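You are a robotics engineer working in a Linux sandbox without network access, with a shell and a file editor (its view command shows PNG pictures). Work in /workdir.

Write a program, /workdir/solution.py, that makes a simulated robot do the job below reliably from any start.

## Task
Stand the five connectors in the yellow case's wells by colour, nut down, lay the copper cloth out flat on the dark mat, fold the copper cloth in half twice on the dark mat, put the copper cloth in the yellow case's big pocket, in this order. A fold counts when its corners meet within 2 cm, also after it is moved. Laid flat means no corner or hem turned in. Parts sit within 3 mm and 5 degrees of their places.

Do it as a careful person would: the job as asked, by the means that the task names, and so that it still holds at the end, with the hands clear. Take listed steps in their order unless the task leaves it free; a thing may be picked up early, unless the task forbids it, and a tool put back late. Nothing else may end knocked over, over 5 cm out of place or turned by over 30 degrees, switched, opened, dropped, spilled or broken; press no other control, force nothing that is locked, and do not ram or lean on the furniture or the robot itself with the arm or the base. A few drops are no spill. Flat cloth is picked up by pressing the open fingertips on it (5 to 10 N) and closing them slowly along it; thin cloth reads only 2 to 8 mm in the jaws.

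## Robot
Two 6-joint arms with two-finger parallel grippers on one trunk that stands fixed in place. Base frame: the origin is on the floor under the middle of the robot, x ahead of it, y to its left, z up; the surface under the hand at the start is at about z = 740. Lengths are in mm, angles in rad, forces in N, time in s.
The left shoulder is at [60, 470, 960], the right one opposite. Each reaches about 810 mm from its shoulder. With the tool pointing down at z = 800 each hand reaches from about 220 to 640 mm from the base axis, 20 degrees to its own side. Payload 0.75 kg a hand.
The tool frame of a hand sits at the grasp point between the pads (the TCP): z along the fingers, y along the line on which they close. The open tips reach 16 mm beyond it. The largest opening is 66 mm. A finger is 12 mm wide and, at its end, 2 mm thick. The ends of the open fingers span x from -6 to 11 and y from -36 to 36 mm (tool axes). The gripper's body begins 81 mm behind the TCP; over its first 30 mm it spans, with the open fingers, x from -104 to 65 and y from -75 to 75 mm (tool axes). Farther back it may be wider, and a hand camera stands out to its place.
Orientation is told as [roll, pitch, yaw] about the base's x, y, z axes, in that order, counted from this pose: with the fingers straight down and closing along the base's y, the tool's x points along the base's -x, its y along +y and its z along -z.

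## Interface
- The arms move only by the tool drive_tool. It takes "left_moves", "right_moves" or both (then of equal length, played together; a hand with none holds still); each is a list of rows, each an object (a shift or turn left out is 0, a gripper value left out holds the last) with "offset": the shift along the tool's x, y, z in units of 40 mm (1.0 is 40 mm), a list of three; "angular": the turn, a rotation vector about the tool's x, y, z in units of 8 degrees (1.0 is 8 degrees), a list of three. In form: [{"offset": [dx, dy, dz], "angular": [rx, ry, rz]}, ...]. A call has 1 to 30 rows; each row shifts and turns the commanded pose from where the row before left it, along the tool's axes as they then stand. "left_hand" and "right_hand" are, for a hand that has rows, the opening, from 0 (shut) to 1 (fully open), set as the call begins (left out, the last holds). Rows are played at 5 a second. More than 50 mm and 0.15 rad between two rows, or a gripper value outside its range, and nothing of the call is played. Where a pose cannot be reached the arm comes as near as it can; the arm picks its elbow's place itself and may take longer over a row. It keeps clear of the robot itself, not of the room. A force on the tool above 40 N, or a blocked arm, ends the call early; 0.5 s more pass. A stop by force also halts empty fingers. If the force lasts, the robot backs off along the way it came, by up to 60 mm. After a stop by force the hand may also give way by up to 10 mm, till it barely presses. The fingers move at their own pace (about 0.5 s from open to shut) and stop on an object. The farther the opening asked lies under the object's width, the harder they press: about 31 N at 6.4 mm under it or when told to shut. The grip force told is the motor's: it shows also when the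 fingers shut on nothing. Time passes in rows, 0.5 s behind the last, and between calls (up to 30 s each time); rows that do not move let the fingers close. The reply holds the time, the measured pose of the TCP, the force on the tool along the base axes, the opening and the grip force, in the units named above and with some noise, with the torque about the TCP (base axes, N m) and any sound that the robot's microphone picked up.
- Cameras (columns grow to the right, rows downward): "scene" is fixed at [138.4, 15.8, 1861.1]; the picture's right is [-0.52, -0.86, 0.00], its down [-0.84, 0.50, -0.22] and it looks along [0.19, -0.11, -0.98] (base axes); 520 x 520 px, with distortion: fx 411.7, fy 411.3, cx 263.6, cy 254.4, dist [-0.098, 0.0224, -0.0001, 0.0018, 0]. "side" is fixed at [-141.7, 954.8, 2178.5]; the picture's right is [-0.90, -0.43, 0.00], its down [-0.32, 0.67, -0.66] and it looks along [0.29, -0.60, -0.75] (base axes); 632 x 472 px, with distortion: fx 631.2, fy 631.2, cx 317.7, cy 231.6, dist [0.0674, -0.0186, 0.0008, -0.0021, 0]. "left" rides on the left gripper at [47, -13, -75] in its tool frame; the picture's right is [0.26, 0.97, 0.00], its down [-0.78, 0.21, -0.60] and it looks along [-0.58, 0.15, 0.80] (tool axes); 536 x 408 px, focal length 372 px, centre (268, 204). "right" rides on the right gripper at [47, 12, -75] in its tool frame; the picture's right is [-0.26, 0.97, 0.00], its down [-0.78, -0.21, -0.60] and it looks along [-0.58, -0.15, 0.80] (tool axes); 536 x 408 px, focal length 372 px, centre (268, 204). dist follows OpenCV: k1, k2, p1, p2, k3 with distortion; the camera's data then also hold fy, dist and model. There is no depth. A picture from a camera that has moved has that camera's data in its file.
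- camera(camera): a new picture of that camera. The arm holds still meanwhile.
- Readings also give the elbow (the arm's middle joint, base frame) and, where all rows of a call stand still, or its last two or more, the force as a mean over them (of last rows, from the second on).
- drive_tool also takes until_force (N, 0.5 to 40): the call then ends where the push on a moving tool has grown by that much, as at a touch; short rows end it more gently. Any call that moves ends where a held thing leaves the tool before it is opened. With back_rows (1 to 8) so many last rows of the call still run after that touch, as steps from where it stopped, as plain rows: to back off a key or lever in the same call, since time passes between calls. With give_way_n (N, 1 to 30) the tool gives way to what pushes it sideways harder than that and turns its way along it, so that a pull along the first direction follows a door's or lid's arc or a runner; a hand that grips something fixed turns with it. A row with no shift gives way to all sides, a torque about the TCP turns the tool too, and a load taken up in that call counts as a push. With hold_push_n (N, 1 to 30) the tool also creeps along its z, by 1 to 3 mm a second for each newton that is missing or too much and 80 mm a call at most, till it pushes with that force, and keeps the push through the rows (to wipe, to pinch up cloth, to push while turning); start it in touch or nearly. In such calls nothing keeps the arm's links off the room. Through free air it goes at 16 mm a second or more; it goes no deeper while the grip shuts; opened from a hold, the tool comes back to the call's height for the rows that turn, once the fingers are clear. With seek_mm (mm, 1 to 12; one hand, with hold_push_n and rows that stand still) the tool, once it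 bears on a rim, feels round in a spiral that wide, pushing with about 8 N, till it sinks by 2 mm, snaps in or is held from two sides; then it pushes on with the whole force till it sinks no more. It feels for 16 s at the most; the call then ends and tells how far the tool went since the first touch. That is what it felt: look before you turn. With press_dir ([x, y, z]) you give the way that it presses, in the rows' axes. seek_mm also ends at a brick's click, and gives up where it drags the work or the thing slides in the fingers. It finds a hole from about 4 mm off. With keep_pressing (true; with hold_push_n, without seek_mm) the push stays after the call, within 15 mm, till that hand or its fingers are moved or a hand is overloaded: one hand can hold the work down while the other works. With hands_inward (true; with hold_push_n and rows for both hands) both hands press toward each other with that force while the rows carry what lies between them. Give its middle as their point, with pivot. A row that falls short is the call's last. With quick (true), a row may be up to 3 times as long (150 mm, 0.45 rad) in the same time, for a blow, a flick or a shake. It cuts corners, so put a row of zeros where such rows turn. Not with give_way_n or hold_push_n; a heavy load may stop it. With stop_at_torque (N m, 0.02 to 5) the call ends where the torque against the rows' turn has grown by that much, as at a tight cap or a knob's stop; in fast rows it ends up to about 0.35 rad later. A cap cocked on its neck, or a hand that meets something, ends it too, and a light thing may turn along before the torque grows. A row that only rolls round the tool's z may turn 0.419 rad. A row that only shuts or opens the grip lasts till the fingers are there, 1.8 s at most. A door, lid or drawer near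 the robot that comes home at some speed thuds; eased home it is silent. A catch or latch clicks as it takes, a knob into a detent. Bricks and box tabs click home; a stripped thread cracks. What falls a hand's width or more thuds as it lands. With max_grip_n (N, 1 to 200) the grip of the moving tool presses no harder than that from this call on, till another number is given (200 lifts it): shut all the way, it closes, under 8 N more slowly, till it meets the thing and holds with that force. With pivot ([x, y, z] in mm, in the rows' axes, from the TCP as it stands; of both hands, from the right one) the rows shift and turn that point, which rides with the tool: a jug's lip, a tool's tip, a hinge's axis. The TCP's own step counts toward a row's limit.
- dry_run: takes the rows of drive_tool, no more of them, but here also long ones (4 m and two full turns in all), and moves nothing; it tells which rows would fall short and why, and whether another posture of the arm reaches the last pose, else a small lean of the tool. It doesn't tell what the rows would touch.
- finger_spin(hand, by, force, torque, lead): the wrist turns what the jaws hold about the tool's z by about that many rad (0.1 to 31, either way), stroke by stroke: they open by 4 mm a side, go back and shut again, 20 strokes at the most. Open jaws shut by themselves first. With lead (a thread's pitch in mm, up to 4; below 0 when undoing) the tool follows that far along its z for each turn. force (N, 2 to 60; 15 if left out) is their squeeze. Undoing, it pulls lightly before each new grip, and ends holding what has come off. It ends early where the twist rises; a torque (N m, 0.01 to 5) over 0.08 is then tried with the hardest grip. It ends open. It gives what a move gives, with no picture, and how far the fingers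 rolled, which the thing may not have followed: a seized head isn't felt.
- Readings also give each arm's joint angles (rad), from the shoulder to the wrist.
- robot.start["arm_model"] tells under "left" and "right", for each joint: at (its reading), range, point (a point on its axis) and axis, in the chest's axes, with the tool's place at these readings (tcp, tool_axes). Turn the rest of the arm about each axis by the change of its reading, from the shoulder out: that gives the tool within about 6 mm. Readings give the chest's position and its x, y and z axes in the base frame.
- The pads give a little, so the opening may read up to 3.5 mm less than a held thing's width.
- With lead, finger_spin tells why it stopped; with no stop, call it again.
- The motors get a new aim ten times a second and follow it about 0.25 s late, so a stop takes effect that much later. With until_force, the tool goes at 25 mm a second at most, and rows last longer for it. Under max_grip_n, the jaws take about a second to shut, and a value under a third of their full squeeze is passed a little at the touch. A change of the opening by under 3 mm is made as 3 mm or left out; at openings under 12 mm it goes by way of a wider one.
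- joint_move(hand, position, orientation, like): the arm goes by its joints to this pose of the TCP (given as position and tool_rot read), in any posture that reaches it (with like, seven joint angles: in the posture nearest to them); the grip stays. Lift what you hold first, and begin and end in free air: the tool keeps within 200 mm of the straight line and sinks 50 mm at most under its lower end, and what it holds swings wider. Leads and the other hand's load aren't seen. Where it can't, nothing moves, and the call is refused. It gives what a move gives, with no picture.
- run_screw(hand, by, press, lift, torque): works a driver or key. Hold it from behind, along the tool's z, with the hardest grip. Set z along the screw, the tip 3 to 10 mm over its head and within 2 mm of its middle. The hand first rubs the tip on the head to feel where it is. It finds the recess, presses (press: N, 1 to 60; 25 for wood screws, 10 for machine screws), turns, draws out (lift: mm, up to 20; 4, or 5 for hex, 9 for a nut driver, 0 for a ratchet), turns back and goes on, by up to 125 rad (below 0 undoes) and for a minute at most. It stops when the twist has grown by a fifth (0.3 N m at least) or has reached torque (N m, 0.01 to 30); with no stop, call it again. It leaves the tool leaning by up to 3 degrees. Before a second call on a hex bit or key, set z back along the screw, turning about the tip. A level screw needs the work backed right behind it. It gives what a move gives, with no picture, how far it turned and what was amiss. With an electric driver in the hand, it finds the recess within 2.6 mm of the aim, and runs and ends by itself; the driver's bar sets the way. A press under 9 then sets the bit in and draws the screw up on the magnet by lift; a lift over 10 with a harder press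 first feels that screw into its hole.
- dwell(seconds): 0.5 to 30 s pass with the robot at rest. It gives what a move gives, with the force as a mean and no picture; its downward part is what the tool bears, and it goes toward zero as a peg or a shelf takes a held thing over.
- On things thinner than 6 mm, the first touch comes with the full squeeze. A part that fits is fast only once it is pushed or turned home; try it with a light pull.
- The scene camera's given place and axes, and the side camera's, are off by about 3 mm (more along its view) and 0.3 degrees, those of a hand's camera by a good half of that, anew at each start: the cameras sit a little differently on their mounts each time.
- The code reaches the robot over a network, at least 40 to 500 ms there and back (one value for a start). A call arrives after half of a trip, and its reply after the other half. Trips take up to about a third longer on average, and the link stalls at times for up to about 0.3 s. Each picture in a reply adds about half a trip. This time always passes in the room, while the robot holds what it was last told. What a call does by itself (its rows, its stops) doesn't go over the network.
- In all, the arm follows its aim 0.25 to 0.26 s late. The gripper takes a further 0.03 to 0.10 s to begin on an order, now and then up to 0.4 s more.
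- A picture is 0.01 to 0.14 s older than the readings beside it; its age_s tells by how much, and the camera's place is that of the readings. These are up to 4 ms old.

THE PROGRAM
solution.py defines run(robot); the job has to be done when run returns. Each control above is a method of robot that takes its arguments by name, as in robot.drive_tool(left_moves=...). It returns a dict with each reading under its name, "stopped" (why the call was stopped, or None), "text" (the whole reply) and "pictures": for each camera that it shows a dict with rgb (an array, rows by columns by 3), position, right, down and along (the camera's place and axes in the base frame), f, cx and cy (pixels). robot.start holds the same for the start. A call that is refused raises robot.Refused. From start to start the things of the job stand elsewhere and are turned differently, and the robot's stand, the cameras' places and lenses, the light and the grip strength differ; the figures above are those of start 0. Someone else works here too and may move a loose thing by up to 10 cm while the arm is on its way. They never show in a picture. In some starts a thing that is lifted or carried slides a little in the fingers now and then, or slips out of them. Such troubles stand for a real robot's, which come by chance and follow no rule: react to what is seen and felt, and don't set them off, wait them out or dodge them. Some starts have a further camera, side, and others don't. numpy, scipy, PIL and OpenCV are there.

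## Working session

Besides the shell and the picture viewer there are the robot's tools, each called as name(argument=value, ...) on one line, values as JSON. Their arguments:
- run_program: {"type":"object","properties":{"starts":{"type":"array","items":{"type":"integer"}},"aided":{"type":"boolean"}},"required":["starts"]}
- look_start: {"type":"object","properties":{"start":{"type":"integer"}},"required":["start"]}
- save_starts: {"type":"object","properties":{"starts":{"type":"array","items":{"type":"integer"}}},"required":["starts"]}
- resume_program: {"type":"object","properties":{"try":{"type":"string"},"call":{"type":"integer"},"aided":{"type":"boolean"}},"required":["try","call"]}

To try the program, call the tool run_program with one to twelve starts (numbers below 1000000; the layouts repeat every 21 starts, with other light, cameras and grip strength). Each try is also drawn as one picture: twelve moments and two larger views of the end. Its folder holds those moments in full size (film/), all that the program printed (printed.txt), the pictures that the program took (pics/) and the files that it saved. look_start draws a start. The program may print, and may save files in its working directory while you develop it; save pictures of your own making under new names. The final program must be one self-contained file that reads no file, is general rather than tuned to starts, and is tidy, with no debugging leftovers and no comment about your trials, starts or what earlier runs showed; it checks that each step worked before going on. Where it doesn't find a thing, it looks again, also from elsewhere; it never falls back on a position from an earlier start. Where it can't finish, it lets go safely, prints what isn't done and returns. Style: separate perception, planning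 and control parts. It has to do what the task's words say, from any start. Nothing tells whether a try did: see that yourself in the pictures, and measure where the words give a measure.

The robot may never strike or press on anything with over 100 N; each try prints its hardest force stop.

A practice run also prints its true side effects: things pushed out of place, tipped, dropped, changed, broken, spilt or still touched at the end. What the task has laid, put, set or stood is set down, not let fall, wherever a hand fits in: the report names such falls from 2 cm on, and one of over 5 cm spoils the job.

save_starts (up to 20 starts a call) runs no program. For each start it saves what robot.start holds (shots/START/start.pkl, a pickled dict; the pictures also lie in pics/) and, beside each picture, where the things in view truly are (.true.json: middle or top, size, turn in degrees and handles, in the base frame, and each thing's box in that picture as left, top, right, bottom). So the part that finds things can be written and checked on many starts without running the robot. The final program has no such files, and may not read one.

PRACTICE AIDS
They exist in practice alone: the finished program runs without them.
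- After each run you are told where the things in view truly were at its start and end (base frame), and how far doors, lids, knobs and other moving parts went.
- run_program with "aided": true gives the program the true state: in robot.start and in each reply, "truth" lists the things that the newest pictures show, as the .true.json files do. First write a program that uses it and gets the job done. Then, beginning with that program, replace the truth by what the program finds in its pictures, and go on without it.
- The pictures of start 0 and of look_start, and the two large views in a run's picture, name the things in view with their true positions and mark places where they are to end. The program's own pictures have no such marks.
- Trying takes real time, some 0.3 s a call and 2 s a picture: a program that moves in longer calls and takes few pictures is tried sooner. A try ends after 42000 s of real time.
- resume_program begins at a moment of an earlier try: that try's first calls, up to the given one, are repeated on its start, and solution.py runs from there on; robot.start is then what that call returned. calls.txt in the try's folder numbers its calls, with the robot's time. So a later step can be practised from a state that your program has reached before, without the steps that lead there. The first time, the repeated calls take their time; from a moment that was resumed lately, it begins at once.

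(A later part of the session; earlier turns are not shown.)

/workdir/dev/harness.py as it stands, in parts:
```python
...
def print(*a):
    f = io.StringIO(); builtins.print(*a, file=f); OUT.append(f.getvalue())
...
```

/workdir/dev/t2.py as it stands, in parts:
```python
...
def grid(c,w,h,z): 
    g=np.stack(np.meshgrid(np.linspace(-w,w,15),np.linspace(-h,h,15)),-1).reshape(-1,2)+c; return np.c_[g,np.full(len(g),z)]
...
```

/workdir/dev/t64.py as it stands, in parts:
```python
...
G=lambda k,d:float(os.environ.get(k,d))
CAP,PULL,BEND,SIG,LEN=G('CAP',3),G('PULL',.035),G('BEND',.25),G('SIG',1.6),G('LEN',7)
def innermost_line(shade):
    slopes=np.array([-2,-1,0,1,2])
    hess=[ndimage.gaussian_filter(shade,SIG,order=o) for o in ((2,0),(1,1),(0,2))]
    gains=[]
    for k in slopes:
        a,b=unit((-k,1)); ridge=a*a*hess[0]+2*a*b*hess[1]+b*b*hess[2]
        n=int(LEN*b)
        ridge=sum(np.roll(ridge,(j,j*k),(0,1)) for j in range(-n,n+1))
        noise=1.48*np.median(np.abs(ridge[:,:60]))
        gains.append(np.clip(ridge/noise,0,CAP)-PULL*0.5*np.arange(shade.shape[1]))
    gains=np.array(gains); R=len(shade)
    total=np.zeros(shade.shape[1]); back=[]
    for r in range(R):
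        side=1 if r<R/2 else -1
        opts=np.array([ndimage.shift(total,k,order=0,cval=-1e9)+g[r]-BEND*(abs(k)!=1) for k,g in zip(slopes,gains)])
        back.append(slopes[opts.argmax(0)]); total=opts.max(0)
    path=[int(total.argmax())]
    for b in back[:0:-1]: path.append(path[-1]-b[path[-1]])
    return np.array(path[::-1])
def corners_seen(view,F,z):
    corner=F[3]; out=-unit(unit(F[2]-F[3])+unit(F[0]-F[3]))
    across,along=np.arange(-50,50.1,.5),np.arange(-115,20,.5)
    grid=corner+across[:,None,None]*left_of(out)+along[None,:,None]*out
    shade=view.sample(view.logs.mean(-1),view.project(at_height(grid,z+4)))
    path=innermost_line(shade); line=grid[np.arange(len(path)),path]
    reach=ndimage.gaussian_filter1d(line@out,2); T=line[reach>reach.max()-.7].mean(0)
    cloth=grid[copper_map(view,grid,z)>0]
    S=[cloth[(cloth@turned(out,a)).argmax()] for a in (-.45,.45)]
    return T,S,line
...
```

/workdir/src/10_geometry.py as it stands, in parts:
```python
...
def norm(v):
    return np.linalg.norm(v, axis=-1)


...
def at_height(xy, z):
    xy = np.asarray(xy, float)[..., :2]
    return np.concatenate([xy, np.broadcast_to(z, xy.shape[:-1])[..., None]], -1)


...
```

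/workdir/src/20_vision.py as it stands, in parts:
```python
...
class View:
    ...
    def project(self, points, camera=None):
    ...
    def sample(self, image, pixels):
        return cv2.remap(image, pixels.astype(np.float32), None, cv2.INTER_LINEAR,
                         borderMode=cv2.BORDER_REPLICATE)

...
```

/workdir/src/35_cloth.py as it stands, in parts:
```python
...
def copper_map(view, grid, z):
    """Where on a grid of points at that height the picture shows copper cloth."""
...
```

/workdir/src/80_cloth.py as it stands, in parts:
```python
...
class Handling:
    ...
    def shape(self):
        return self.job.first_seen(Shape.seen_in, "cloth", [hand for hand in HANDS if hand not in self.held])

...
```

View /workdir/pics/a.png

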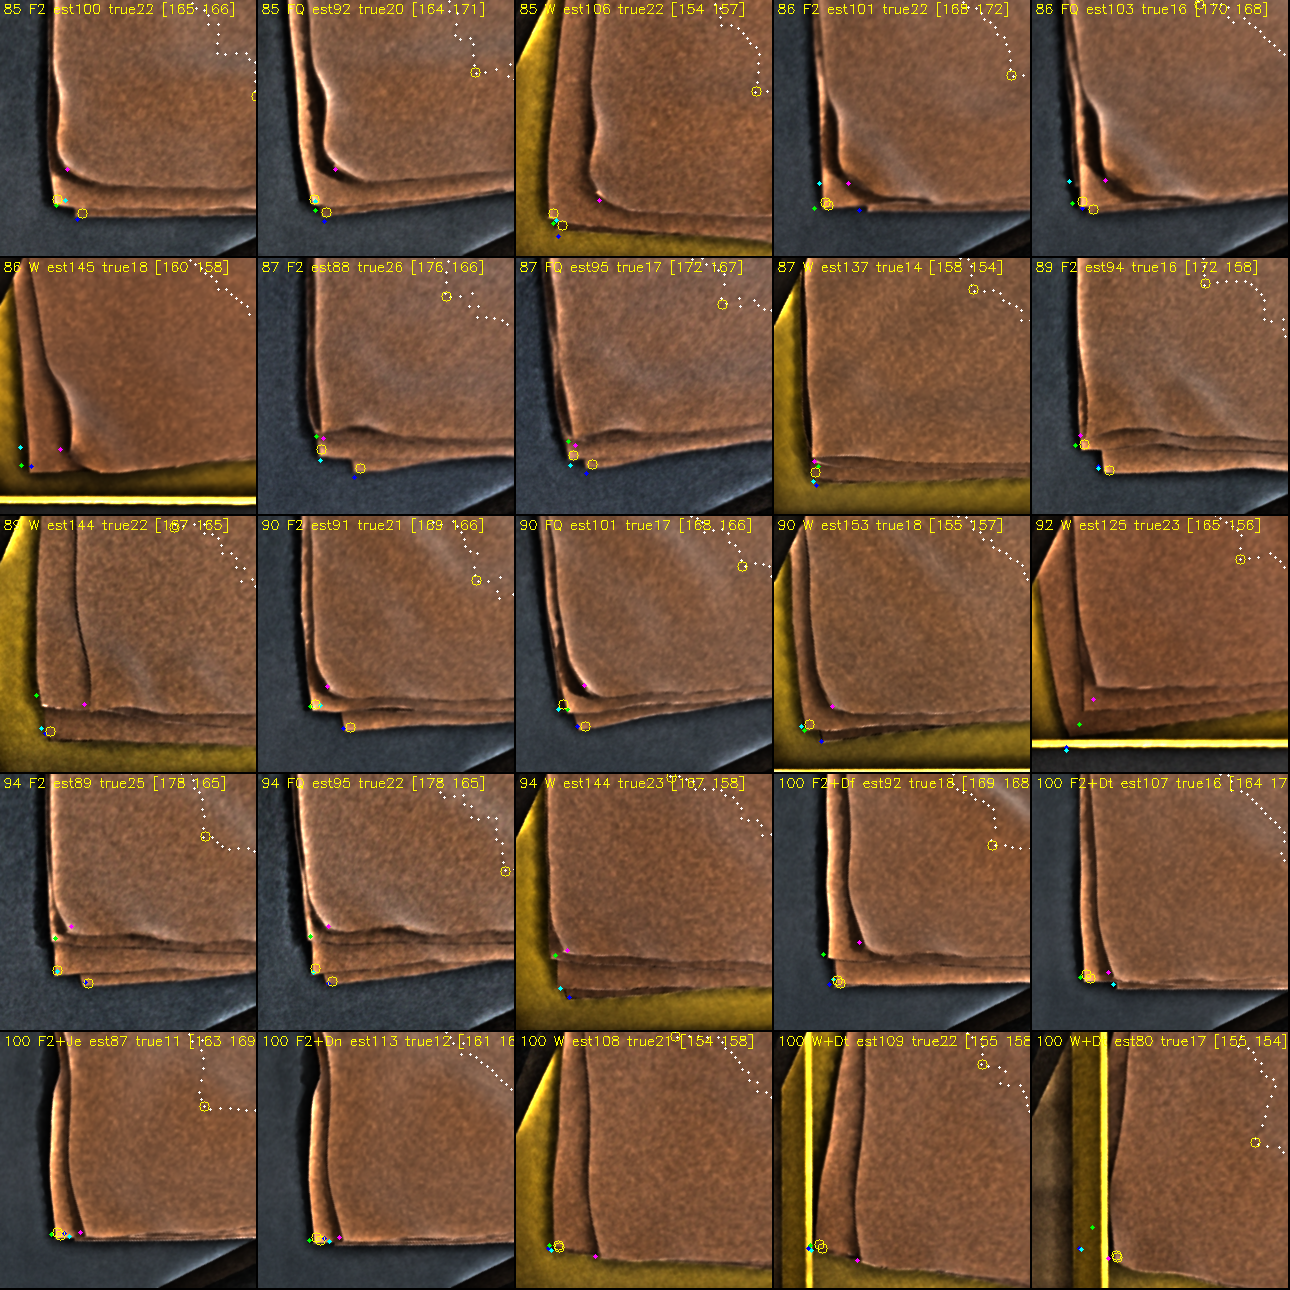

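```bash
cd /workdir/dev; python3 - <<'E'
s=open('t64.py').read()
s=s.replace("gains.append(np.clip(ridge/noise,0,CAP)-PULL*0.5*np.arange(shade.shape[1]))","gains.append(np.clip(ridge/noise-OFF,-1,CAP)*np.exp(-PULL*0.5*np.arange(shade.shape[1])+PULL*100))")
s=s.replace("G('CAP',3),G('PULL',.035),G('BEND',.25)","G('CAP',2),G('PULL',.02),G('BEND',.25)").replace("def innermost_line","OFF=G('OFF',2)\ndef innermost_line")
open('t64.py','w').write(s)
E
for o in 1.5 2 2.5; do for c in 1 2; do for p in .01 .02 .03; do echo $o $c $p $(OFF=$o CAP=$c PULL=$p python3 t64.py 8 99) & done; done; wait; done; nproc; python3 t64.py 8 99
```

```text
1.5 1 .03
1.5 2 .03
1.5 2 .01 108 [-1.71 0.02] [3.32 5.05 7.57 9.26] 14 [-20.04 -14.78 -1.64 2.89 34.2 ]
1.5 1 .02 108 [-1.22 -0.05] [2.93 4.28 6.05 8.95] 10 [-20.08 -14.83 -1.89 2.12 33.97]
1.5 2 .02 108 [-1.36 -0.3 ] [3.21 4.46 6.35 8.9 ] 11 [-19.75 -14.78 -1.86 2.4 34.2 ]
1.5 1 .01 108 [-1.39 0.08] [3.26 4.54 7.59 9.52] 12 [-19.94 -14.83 -2.04 3.53 33.97]
2 1 .02
2 2 .01
2 1 .01 108 [-1.32 0.12] [3.51 5.09 8.04 9.57] 15 [-19.99 -14.83 -1.67 3.81 34.34]
2 2 .02 108 [-1.68 -0.36] [3.21 4.74 6.76 9.21] 14 [-19.75 -14.76 -1.86 4.43 34.12]
2 1 .03 108 [-1.17 -0.35] [3.11 4.18 6.18 8.41] 10 [-20.08 -14.83 -1.98 2.4 34.34]
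2 2 .03 108 [-1.42 -0.6 ] [3.16 4.6 6.6 8.66] 12 [-19.75 -14.92 -1.58 4.43 34.12]
2.5 1 .03
2.5 2 .03
2.5 2 .01 108 [-2.25 -0.05] [ 3.46 5.55 7.97 13.15] 18 [-23.18 -14.64 -1.98 4.57 34.12]
2.5 1 .01 108 [-2.24 0.14] [ 3.56 5.8 9.32 12.93] 20 [-23.21 -14.92 -1.99 2.73 34.2 ]
2.5 1 .02 108 [-1.62 0.02] [3.23 4.94 7.35 9.32] 14 [-20.04 -14.78 -1.8 2.89 34.2 ]
2.5 2 .02 108 [-1.85 -0.34] [3.12 4.74 6.5 8.4 ] 13 [-19.6 -14.38 -1.75 3.85 34.12]
2
108 [-1.68 -0.36] [3.21 4.74 6.76 9.21] 14 [-19.75 -14.76  -1.86   4.43  34.12]
```

View /workdir/pics/a.png

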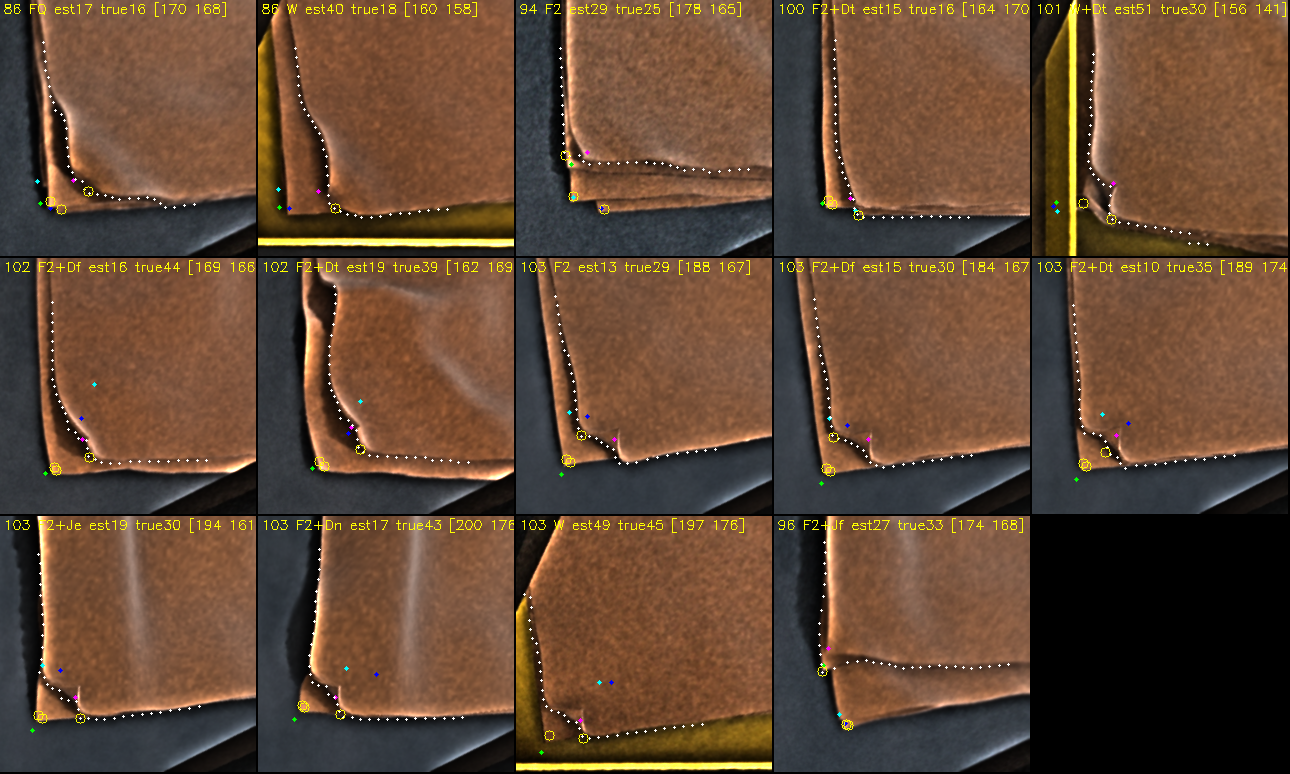

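```bash
cd /workdir/dev; python3 - <<'E'
s=open('t64.py').read()
s=s.replace("G('CAP',2),G('PULL',.02)","G('CAP',1.2),G('PULL',.025)").replace("G('OFF',2)","G('OFF',1.7)")
s=s.replace("    cloth=grid[copper_map(view,grid,z)>0]\n","""    chroma=view.sample(cv2.GaussianBlur(view.chroma,(0,0),1),view.project(at_height(grid,z)))
    mask=norm(chroma-np.median(chroma[:,:60],(0,1)))<.4
    parts=ndimage.label(ndimage.binary_opening(mask,np.ones((3,3))))[0]; cloth=grid[parts==parts[100,30]]
""")
s+="""
for d,e in zip(sel,E):
    if '+' not in d['stage'] or d['stage'][-2:]=='Dt' and d['stage'][0]=='F':
        c=d['c']; print(d['run'][9:].ljust(4),d['stage'].ljust(6),'est %2d true %2d'%(e[2],e[3]),'  <<' if abs(e[2]-e[3])>4 else '    ',e[6:].astype(int),(c[1:]-c[0]).astype(int).tolist())
"""
open('t64.py','w').write(s)
E
python3 t64.py 99 5
```

```text
108 [-1.04 -0.24] [2.99 4.32 6.66 8.62] 41 [-22.52 -15.14  -2.29   0.52   1.67]
84   F2     est 35 true 34      [167 165 191 168] [[5, 6, 0], [29, 14, 6], [31, 15, 6]]
84   FQ     est 41 true 39      [164 175 197 167] [[6, 2, 0], [33, 2, 4], [39, -1, 6]]
84   FQ     est 41 true 38      [157 183 197 169] [[5, 3, 0], [30, -8, 4], [36, -12, 5]]
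85   F2     est 21 true 22      [165 165 165 166] [[7, 7, 3], [3, 12, 6], [14, 11, 14]]
85   FQ     est 18 true 20      [164 163 164 171] [[7, 6, 4], [2, 7, 6], [15, 2, 14]]
85   W      est 20 true 22      [153 152 154 157] [[6, 3, 5], [4, 5, 7], [12, -12, 14]]
86   F2     est 13 true 22   << [168 169 168 172] [[12, 19, 1], [1, 21, 0], [10, 7, 4]]
86   FQ     est 16 true 16      [162 168 170 168] [[10, 8, 4], [1, 6, 3], [10, -8, 5]]
86   W      est 19 true 18      [147 156 160 158] [[7, 7, 5], [-1, 6, 4], [6, -11, 5]]
87   F2     est 24 true 26      [162 164 176 166] [[6, 17, 3], [14, 21, 8], [13, 18, 8]]
87   FQ     est 13 true 17   << [156 164 172 167] [[2, 9, 3], [10, 12, 8], [8, 9, 8]]
87   W      est  9 true 14   << [149 153 158 154] [[1, 3, 4], [6, 3, 10], [8, 5, 11]]
89   F2     est 18 true 16      [171 166 172 158] [[-2, 1, 2], [9, 11, 1], [12, 10, 4]]
89   FQ     est 20 true 20      [161 161 176 174] [[-1, 4, 2], [10, 12, 6], [9, -8, 5]]
89   W      est 20 true 22      [155 152 167 165] [[2, 2, 1], [13, 8, 11], [10, -14, 9]]
90   F2     est 19 true 21      [163 168 169 166] [[11, 11, 0], [8, 17, 4], [12, 13, 12]]
90   FQ     est 16 true 17      [161 166 168 166] [[8, 9, 0], [5, 7, 5], [10, 4, 14]]
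90   W      est 13 true 18   << [149 152 155 157] [[7, 9, 0], [4, 9, 4], [11, 1, 15]]
92   F2     est 18 true 21      [170 166 169 167] [[-3, 9, 3], [2, 9, 4], [10, 9, 17]]
92   FQ     est 21 true 20      [161 167 174 170] [[-3, 5, 3], [8, 4, 4], [15, 3, 13]]
92   W      est 21 true 23      [154 162 165 156] [[-2, 1, 3], [10, -5, 3], [18, -7, 13]]
93   F2     est 35 true 35      [167 165 199 172] [[5, 8, 1], [32, 15, 4], [29, 11, 13]]
93   FQ     est 35 true 35      [164 171 196 164] [[3, 8, 1], [30, 18, 4], [27, 15, 13]]
93   FQ     est 35 true 35      [160 162 194 165] [[3, 8, 1], [29, 20, 3], [27, 17, 13]]
94   F2     est 25 true 25      [168 162 178 165] [[5, 13, 0], [16, 17, 7], [17, 13, 13]]
94   FQ     est 25 true 22      [162 164 178 165] [[5, 7, 0], [16, 12, 8], [16, 7, 14]]
94   W      est 21 true 23      [154 156 167 158] [[4, 4, 0], [16, 10, 9], [16, 7, 15]]
95   F2     est 39 true 45   << [167 153 177 162] [[-27, 36, -2], [-13, 40, 1], [-23, 7, 15]]
95   FQ     est 60 true 63      [167 157 174 187] [[-34, -26, 2], [-21, -18, 1], [-22, -58, 11]]
95   W      est 62 true 64      [159 156 166 181] [[-35, -15, 2], [-22, -11, 1], [-29, -57, 11]]
100  F2     est 17 true 18      [168 158 174 170] [[1, -1, 2], [13, 5, 3], [12, -8, 11]]
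100  F2+Dt  est  9 true 16   << [169 160 164 170] [[-1, 1, 2], [2, 16, 2], [0, 7, 10]]
100  W      est 19 true 21      [155 154 154 158] [[-1, -1, 1], [0, 1, 5], [-6, -18, 9]]
101  F2     est 12 true 17   << [174 162 170 167] [[-1, 3, 2], [5, 11, 3], [8, 7, 14]]
101  F2+Dt  est 10 true 15   << [170 166 158 166] [[-4, 5, 1], [-4, 11, 2], [0, 6, 14]]
101  W      est 22 true 24      [154 156 155 161] [[-2, 0, 2], [0, 4, 3], [2, -17, 15]]
102  F2     est 22 true 47   << [157 190 178 167] [[6, -3, 4], [-39, 12, 6], [-34, 1, 16]]
102  F2+Dt  est 20 true 39   << [163 186 162 169] [[13, -4, 3], [-19, 19, 6], [-8, 8, 18]]
103  F2     est 13 true 29   << [157 186 188 167] [[2, 8, 0], [-27, 12, 0], [-18, -6, 13]]
103  F2+Dt  est 10 true 35   << [158 182 189 174] [[4, 12, 0], [-26, 24, 0], [-13, 12, 12]]
103  W      est 10 true 45   << [143 186 197 176] [[0, 6, 1], [-32, 32, 0], [-21, 19, 12]]
104  F2     est 16 true 33   << [157 159 169 168] [[-14, 25, 0], [-9, 31, 6], [-2, 33, 6]]
104  F2+Dt  est 13 true 29   << [159 164 167 174] [[-15, 23, 0], [-11, 27, 7], [-9, 14, 7]]
104  W      est 52 true 52      [147 150 174 185] [[-1, 7, 0], [3, 9, 8], [-18, -39, 2]]
105  F2     est 24 true 24      [168 161 176 168] [[-3, 7, 2], [14, 9, 2], [14, 4, 20]]
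105  F2+Dt  est 11 true 13      [167 161 167 168] [[-9, 5, 3], [-3, 12, 2], [-2, 6, 12]]
106  F2     est 22 true 24      [162 157 167 168] [[2, 6, 6], [20, -6, 9], [17, 13, 11]]
106  F2+Dt  est 14 true 22   << [166 159 162 168] [[0, 3, 7], [19, -8, 8], [8, 3, 14]]
107  F2     est  3 true 18   << [161 170 180 171] [[-1, 6, 2], [-14, 10, 0], [-15, 8, 6]]
107  F2+Dt  est  5 true 15   << [167 167 165 167] [[3, 4, 1], [-2, 15, 1], [0, 13, 7]]
107  W      est  2 true  9   << [151 151 153 157] [[2, 3, 1], [-1, 5, 3], [1, 5, 8]]
96   F2     est 36 true 37      [170 164 186 169] [[6, 7, 0], [27, 17, 3], [32, 19, 4]]
96   F2+Dt  est 16 true 14      [168 164 176 166] [[-12, -5, 0], [-2, 5, 2], [0, 1, 5]]
96   W      est 18 true 18      [154 153 163 159] [[-5, 1, 1], [5, 6, 5], [1, -12, 7]]
97   F2     est 15 true 17      [168 165 172 169] [[-1, 4, 3], [9, 10, 1], [16, 7, 2]]
97   F2+Dt  est  8 true  8      [173 167 154 161] [[-4, 4, 2], [1, 8, 2], [-3, 4, 4]]
97   W      est 17 true 19      [154 152 154 158] [[-2, 2, 2], [1, 4, 3], [-1, -15, 2]]
98   F2     est  1 true 19   << [169 169 162 167] [[8, 16, 0], [-1, 19, 0], [2, 17, 2]]
98   F2+Dt  est  3 true 17   << [169 170 162 165] [[8, 16, 0], [0, 17, 0], [3, 16, 3]]
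98   W      est  2 true  7   << [152 159 154 156] [[2, 6, 0], [-3, 7, 1], [-1, 4, 3]]
99   F2     est 18 true 20      [172 169 173 166] [[1, -4, 2], [9, 14, -2], [9, 11, 9]]
99   F2+Dt  est 15 true 14      [169 167 172 166] [[1, 3, 4], [6, 10, 5], [-3, 0, 10]]
99   W      est 18 true 17      [157 150 155 160] [[-2, -16, 5], [1, -12, 5], [-2, -16, 7]]
```

```bash
cd /workdir/dev; cat > t65.py <<'E'
import sys,glob,re,json,numpy as np
def C(m):
    r=re.findall(r'\[\[[-\d,\[\]]*\]\]',m); return np.array(json.loads(r[-1])) if r else None
for run in sorted(sum([glob.glob(f'/workdir/runs/{b}_*') for b in sys.argv[1].split(',')],[])):
    L=[l for l in open(run+'/log.txt') if 'text:' not in l]; o=None
    for i,l in enumerate(L):
        if ' SHAPE ' in l: last=l; fr=L[i+1]
        if ' HALVE ' in l:
            c=C(last); m=c.mean(0); o=[int(np.argmax((c[:,:2]-m[:2])@d)) for d in ((-1,-1),(1,-1),(1,1),(-1,1))]; c=c[o]
            out=['flat sides %s z%s'%(np.linalg.norm(np.roll(c,-1,0)[:,:2]-c[:,:2],axis=1).astype(int),c[:,2]-743)]
            S=lambda c:'L%3d%4d%3d R%3d%4d%3d|'%(*(c[o[3]]-c[o[2]]),*(c[o[0]]-c[o[1]]))
            for j,m in enumerate(L[i+1:]):
                if ' touch ' in m:
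                    at=np.array(re.findall(r'at\[(-?\d+),(-?\d+)\]',m),float)
                    if len(at)==2: out.append('off%3d%3d'%(at[0,0]-(c[2,0]+c[3,0])/2,at[1,0]-(c[0,0]+c[1,0])/2))
                if ' gaps ' in m: out.append(re.findall(r'gaps (\[.*?\])',m)[0])
                if ' hanging ' in m and C(m) is not None: out.append(S(C(m)))
                if ' SHAPE ' in m: out.append(S(C(m))); out.append(re.findall(r'\]\] (\[.*?\])',L[i+j+2])[0] if 'frame' in L[i+j+2] else ''); break
                if 'SETBACK' in m: break
            print(run[-12:].replace('_start',' ').strip('/'),' '.join(out))
E
python3 t65.py 059,060,061
```

```text
059 72 flat sides [319 313 323 313] z[0 7 5 7] off  2  2 [2.2, 1.8] L-26 -10 -1 R-17  -8 -4| L -7  -8  6 R -4  -6  0| [168,323,170,335]
059 73 flat sides [316 310 320 314] z[11  7 16  2] off  1  2 [1.9, 2.2] L-31   8 -2 R-27 -10  2| L -3  -3  8 R  0  -4 10| [167,322,164,330]
059 74 flat sides [317 316 319 311] z[15  0  0  0] off  3 -2 [2.0, 2.0] L -2   0 -6 R-18  -1  7| L -9  -2 -1 R  4  -2 15| [169,325,165,334]
059 75 flat sides [310 325 321 310] z[8 5 4 0] off  7 -2 [0.0, 1.5] [2.3] L 17 -13-26 R-32   1 15| L-40 -14  0 R  6  -8  9| [167,313,187,345]
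059 76 flat sides [320 317 323 322] z[ 0 12  3  1] off -1 -3 [1.7, 2.0] L-11  -1 -3 R-29 -12 -8| L -6  -1  0 R -5  -2  0| [167,328,167,328]
059 77 flat sides [320 315 324 317] z[4 0 0 7] off  0  2 [2.6, 2.4] L-26 -12  1 R-12  -8 -5| L -3  -6  8 R -4  -6  5| [169,317,165,332]
059 77 flat sides [314 321 318 306] z[ 9  0  0 13] off -4 -4 [2.6, 2.2] L-13   2  0 R-18  15 10| L -2  -1 10 R  5  12 12| [167,315,166,333]
059 79 flat sides [317 320 316 310] z[12  8  9  0] off -3  0 [2.2, 0.0] [1.8] L -7 -11  2 R-21 -10 -4| L -6 -10  0 R -6  -4  1| [165,321,163,334]
059 80 flat sides [319 323 326 308] z[0 0 3 4] off  3 -1 [2.4, 2.4] L-20  -4 -2 R-21  -4  1| L -4  -4  7 R -1  -3  1| [166,316,166,334]
059 80 flat sides [323 325 322 320] z[10  5  0  0] off  1  3 [2.4, 0.0] [2.6] L-15  -3  2 R-16   2  1| L -3  -3  0 R  2   1 11| [163,321,170,329]
059 81 flat sides [315 322 322 308] z[10  0  0  0] off  2 -1 [2.5, 2.8] L-32   0  3 R -5  10 10| L -2   0  1 R  7  10  7| [164,327,165,328]
059 82 flat sides [322 323 316 318] z[ 0  0  0 15] off  0 -2 [1.8, 2.2] L-19 -10  0 R -2  -3 -6| L  1  -5 13 R -4   1  2| [170,325,166,329]
059 83 flat sides [317 311 321 314] z[9 9 2 0] off -2  0 [2.2, 2.2] L -7  -8  2 R-22 -13 -5| L -4  -8  0 R -3  -6  4| [169,323,166,334]
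060 84 flat sides [320 317 322 317] z[6 0 0 0] off -2  3 [2.4, 2.4] L  3  -9  4 R-12 -13 -5| L -2 -11 -1 R -8  -6  3| [170,323,165,334]
060 85 flat sides [318 310 316 315] z[ 3 12  5  8] off  2  4 [8.7, 2.2] L-40 -12  4 R-24 -19 -2| L  5  -8 13 R -2  -8  6| [168,323,165,336]
060 86 flat sides [315 309 306 305] z[ 0 25  4  0] off -5  1 [1.6, 2.2] L -8  -4  2 R-34  -9 -8| L -4   0  0 R -3   1  2| [167,321,169,331]
060 87 flat sides [321 322 321 316] z[ 0 10  0  6] off  3  3 [2.0, 2.4] L -2   5  1 R-14   1 -4| L -3   2  2 R -5   2  0| [168,319,168,333]
060 89 flat sides [320 315 324 316] z[2 0 2 0] off -1 -3 [2.2, 2.2] L -5  -7  3 R -4 -13 -4| L -4  -6  0 R -5  -4  3| [168,325,166,332]
060 90 flat sides [318 318 322 317] z[8 0 3 9] off -4 -1 [2.6, 2.2] L -9  -5  1 R -4  -5 -2| L -2  -6  6 R -3  -4  3| [169,324,166,332]
060 92 flat sides [315 318 323 319] z[ 9  6  5 11] off  5  5 [2.4, 1.8] L-37 -13 12 R-25  -8 -6| L -2  -5 13 R -7  -5  1| [168,318,167,332]
060 93 flat sides [321 317 324 316] z[0 0 1 7] off -1  3 [2.2, 2.0] L-26  -5  1 R-10  -5 -1| L -3  -6  9 R -5  -4  1| [169,321,167,333]
060 94 flat sides [311 308 325 317] z[4 0 2 6] off -2  4 [2.2, 2.2] L-23  -7  1 R -3  -5 -4| L -3  -2  5 R -7   3  1| [169,325,164,329]
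060 95 flat sides [323 312 323 314] z[6 3 0 6] off  5 -1 [8.5, 1.8] L-31 -16  0 R-23 -12 -1| L-12 -12  8 R -3 -11  2| [167,321,165,337]
061 100 flat sides [321 319 323 316] z[12  0  0  4] off -1  2 [1.8, 2.2] L-13  -7  2 R-10  -5 -4| L -6  -7  6 R -4  -2 12| [168,324,168,329]
061 101 flat sides [320 317 321 312] z[ 0  0  0 10] off  0  4 [1.9, 9.7] L-33 -10  5 R  0  -7  2| L  1  -9 11 R -2  -4  2| [162,322,167,334]
061 102 flat sides [310 307 318 315] z[ 8  4  0 16] off -5  5 [2.1, 2.0] L-16   0  3 R-12  -5-10| L  2   0 17 R-20  -1  8| [166,325,166,332]
061 103 flat sides [312 317 313 310] z[ 0  0  2 10] off  0  2 [1.9, 2.1] L-18 -14 10 R -4 -14 -9| L  6 -14 12 R-31 -20  2| [168,318,168,333]
061 104 flat sides [312 323 317 306] z[11  0  0  7] off  3 -4 [2.4, 1.9] L -2   2 -1 R-17  13  9| L -3   3  2 R  3  14 10| [166,320,168,331]
061 105 flat sides [320 320 321 314] z[0 5 5 9] off  4  3 [2.0, 2.0] L-19  -9  3 R-18  -5  0| L -1  -8 12 R -3  -3  3| [166,323,164,330]
061 106 flat sides [317 305 303 321] z[7 7 0 0] off  9  0 [2.3, 2.3] L  0   7-14 R-19  -2  0| L-20  12  6 R  1  -3 12| [166,324,166,333]
061 107 flat sides [319 320 325 317] z[0 0 3 3] off  2  0 [2.2, 2.0] L-31  -6  2 R -9  -2 -2| L -6  -2  4 R -5  -2  0| [167,319,167,332]
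061 96 flat sides [319 317 318 317] z[3 0 5 0] off -6  0 [2.4, 2.0] L-19  -7 -1 R -7 -14 -8| L -2  -7  0 R -7  -5  5| [167,321,164,332]
061 97 flat sides [312 308 317 315] z[ 0 20  3  0] off -3 -1 [2.1, 2.1] L-12  -8  3 R-37 -25-14| L  0  -7  2 R -3  -5  0| [167,324,166,333]
061 98 flat sides [322 321 327 314] z[0 0 0 0] off -3 -1 [2.2, 1.9] L -7  -8 -1 R -2  -9 -3| L -3  -7  1 R -5  -3  1| [169,321,168,333]
061 99 flat sides [321 317 322 321] z[2 7 2 8] off  4  4 [2.4, 2.1] L-29  -6 -1 R-13 -10 -1| L -6  -4  9 R -3  -5  1| [169,322,171,334]
```

```bash
cd /workdir/dev; cat > t66.py <<'E'
import sys,glob,re,json,numpy as np
def C(m):
    r=re.findall(r'\[\[[-\d,\[\]]*\]\]',m); return np.array(json.loads(r[-1])) if r else None
R=[]
for run in sorted(sum([glob.glob(f'/workdir/runs/{b}_*') for b in sys.argv[1].split(',')],[])):
    L=[l for l in open(run+'/log.txt') if 'text:' not in l]; prev=''
    for i,l in enumerate(L):
        if ' SHAPE ' in l: last=l; fr=L[i+1]; before=prev
        m=re.match(r'\[\d+\] ([A-Z_]+) t=',l)
        if m: prev=m.group(1)
        if ' HALVE ' in l:
            c=C(last); F=np.array(json.loads(re.findall(r'frame (\[\[.*?\]\])',fr)[0]),float)
            dents=[(np.array([int(a),int(b)]),int(f)) for a,b,f in re.findall(r'Tip\(\[(-?\d+),(-?\d+)\],-?\d+,f(\d+)',fr)]
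            for k in range(4):
                cc=c[np.linalg.norm(c[:,:2]-F[k],axis=1).argmin()]; out=F[k]-F.mean(0); out/=np.linalg.norm(out)
                short=(F[k]-cc[:2])@out; d=max([f for xy,f in dents if np.linalg.norm(xy-F[k])<35],default=0)
                if short>12 or d>12: print(run[-12:].replace('_start',' ').strip('/'),re.findall(r'\[(\d+)\]',last)[0],before,'NR FR FL NL'.split()[k],'short %.0f z %d dent %d'%(short,cc[2]-743,d))
E
python3 t66.py 055,056,057,058,059,060,061
```

```text
055 24 458 BRUSH NR short 10 z 20 dent 13
055 25 470 BRUSH NR short 18 z 8 dent 12
055 25 470 BRUSH FL short 13 z 0 dent 13
055 28 318 BRUSH FL short 12 z 15 dent 10
055 30 300 BRUSH NL short 14 z 0 dent 12
055 32 341 BRUSH NR short 18 z 22 dent 12
055 32 341 BRUSH NL short 17 z 10 dent 12
056 36 388 IRON FL short 22 z 0 dent 12
056 43 146 IRON FR short 20 z 0 dent 10
056 46 330 IRON FR short 19 z 0 dent 0
057 50 225 IRON FL short 13 z 9 dent 10
057 51 203 IRON NR short 20 z 17 dent 15
057 55 132 IRON FR short 8 z 0 dent 14Traceback (most recent call last):
  File "/workdir/dev/t66.py", line 8, in <module>
    if ' SHAPE ' in l: last=l; fr=L[i+1]; before=prev
                                  ~^^^^^
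IndexError: list index out of range
```

```bash
cd /workdir/dev; sed -i "s/last=l; fr=L\[i+1\]/last=l; fr=(L+[''])[i+1]/" t66.py; python3 t66.py 058,059,060,061; grep -v text: ../runs/061_start106/log.txt | grep -B22 HALVE | cut -c1-200
```

```text
058 61 183 IRON FR short 12 z 2 dent 13
058 63 257 IRON FL short 13 z 0 dent 14
058 65 164 IRON FL short 10 z 0 dent 13
058 66 302 IRON FR short 11 z 1 dent 14
058 67 170 IRON FR short 13 z 14 dent 0
058 68 125 IRON NR short 11 z 8 dent 13
058 68 125 IRON FR short 14 z 0 dent 16
058 70 159 IRON FR short 13 z 0 dent 13
059 73 177 LAY_BY_EDGE FL short 13 z 16 dent 9
059 74 183 SMOOTH FL short 13 z 0 dent 10
059 77 357 LAY_BY_EDGE NR short 18 z 9 dent 11
059 79 109 LAY_BY_EDGE NL short 13 z 0 dent 12
059 81 148 LAY_BY_EDGE NR short 14 z 10 dent 11
060 85 109 LAY_BY_EDGE FR short 12 z 12 dent 10
060 86 123 SMOOTH FR short 22 z 25 dent 12
060 86 123 SMOOTH NL short 12 z 0 dent 0
060 94 123 SMOOTH FR short 20 z 0 dent 13
061 102 216 SMOOTH FR short 19 z 4 dent 19
061 102 216 SMOOTH NL short 11 z 16 dent 14
061 103 205 LAY_BY_EDGE FR short 13 z 0 dent 11
061 103 205 LAY_BY_EDGE NL short 13 z 10 dent 10
061 104 151 LAY_BY_EDGE NR short 17 z 11 dent 13
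061 106 171 SMOOTH FL short 28 z 0 dent 16
061 96 125 LAY_BY_EDGE NL short 13 z 0 dent 10
061 97 108 LAY_BY_EDGE NL short 14 z 0 dent 12
   [100] touch 38 l miss[0,-1,0] at[357,54] yaw -107 lean 2
   [102] gaps [2.3] at ['[370,49,0][1,0]'] 
   took {l:Tip([345,58],163,f16)}
[102] DRAW_OUT t=200 [477,26] 340
[106] SHAPE 0.508/0.53 true [[358,108,744],[346,-20,753],[363,117,751],[347,377,795]]
   located r[-3,4] rise 8
   [118] touch 38 r miss[2,2,-2] at[346,-5] yaw 2 lean 2
   [120] gaps [1.9] at ['[347,12,-2][0,1]'] 
   took {r:Tip([345,-17],-87,f6)}
[120] LAY_TRIANGLE t=238
[129] SHAPE 0.544/0.52 true [[435,40,769],[542,-158,790],[312,50,743],[549,236,761]]
   located l[1,-1] rise 0
   [141] touch 38 l miss[-1,0,0] at[324,50] yaw -95 lean 2
   [143] gaps [1.9] at ['[338,47,1][1,0]'] 
   took {l:Tip([313,51],175,f3)}
[143] LAY_BY_EDGE t=283
[154] SHAPE 1.014/0.98 true [[583,-165,751],[265,-167,751],[266,149,743],[571,150,743]]
      frame [[263,-170],[589,-165],[590,158],[273,156]] [327,324,317,327] ['Tip([573,144],38,f22)']
[154] SMOOTH t=317 
[171] SHAPE 1.026/0.98 true [[583,-164,750],[266,-165,750],[271,156,743],[574,141,743]]
      frame [[264,-170],[586,-165],[594,161],[270,158]] [321,326,324,328] ['Tip([582,150],39,f16)']
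   order [1, 0, 3, 2]
[171] HALVE t=350 
```

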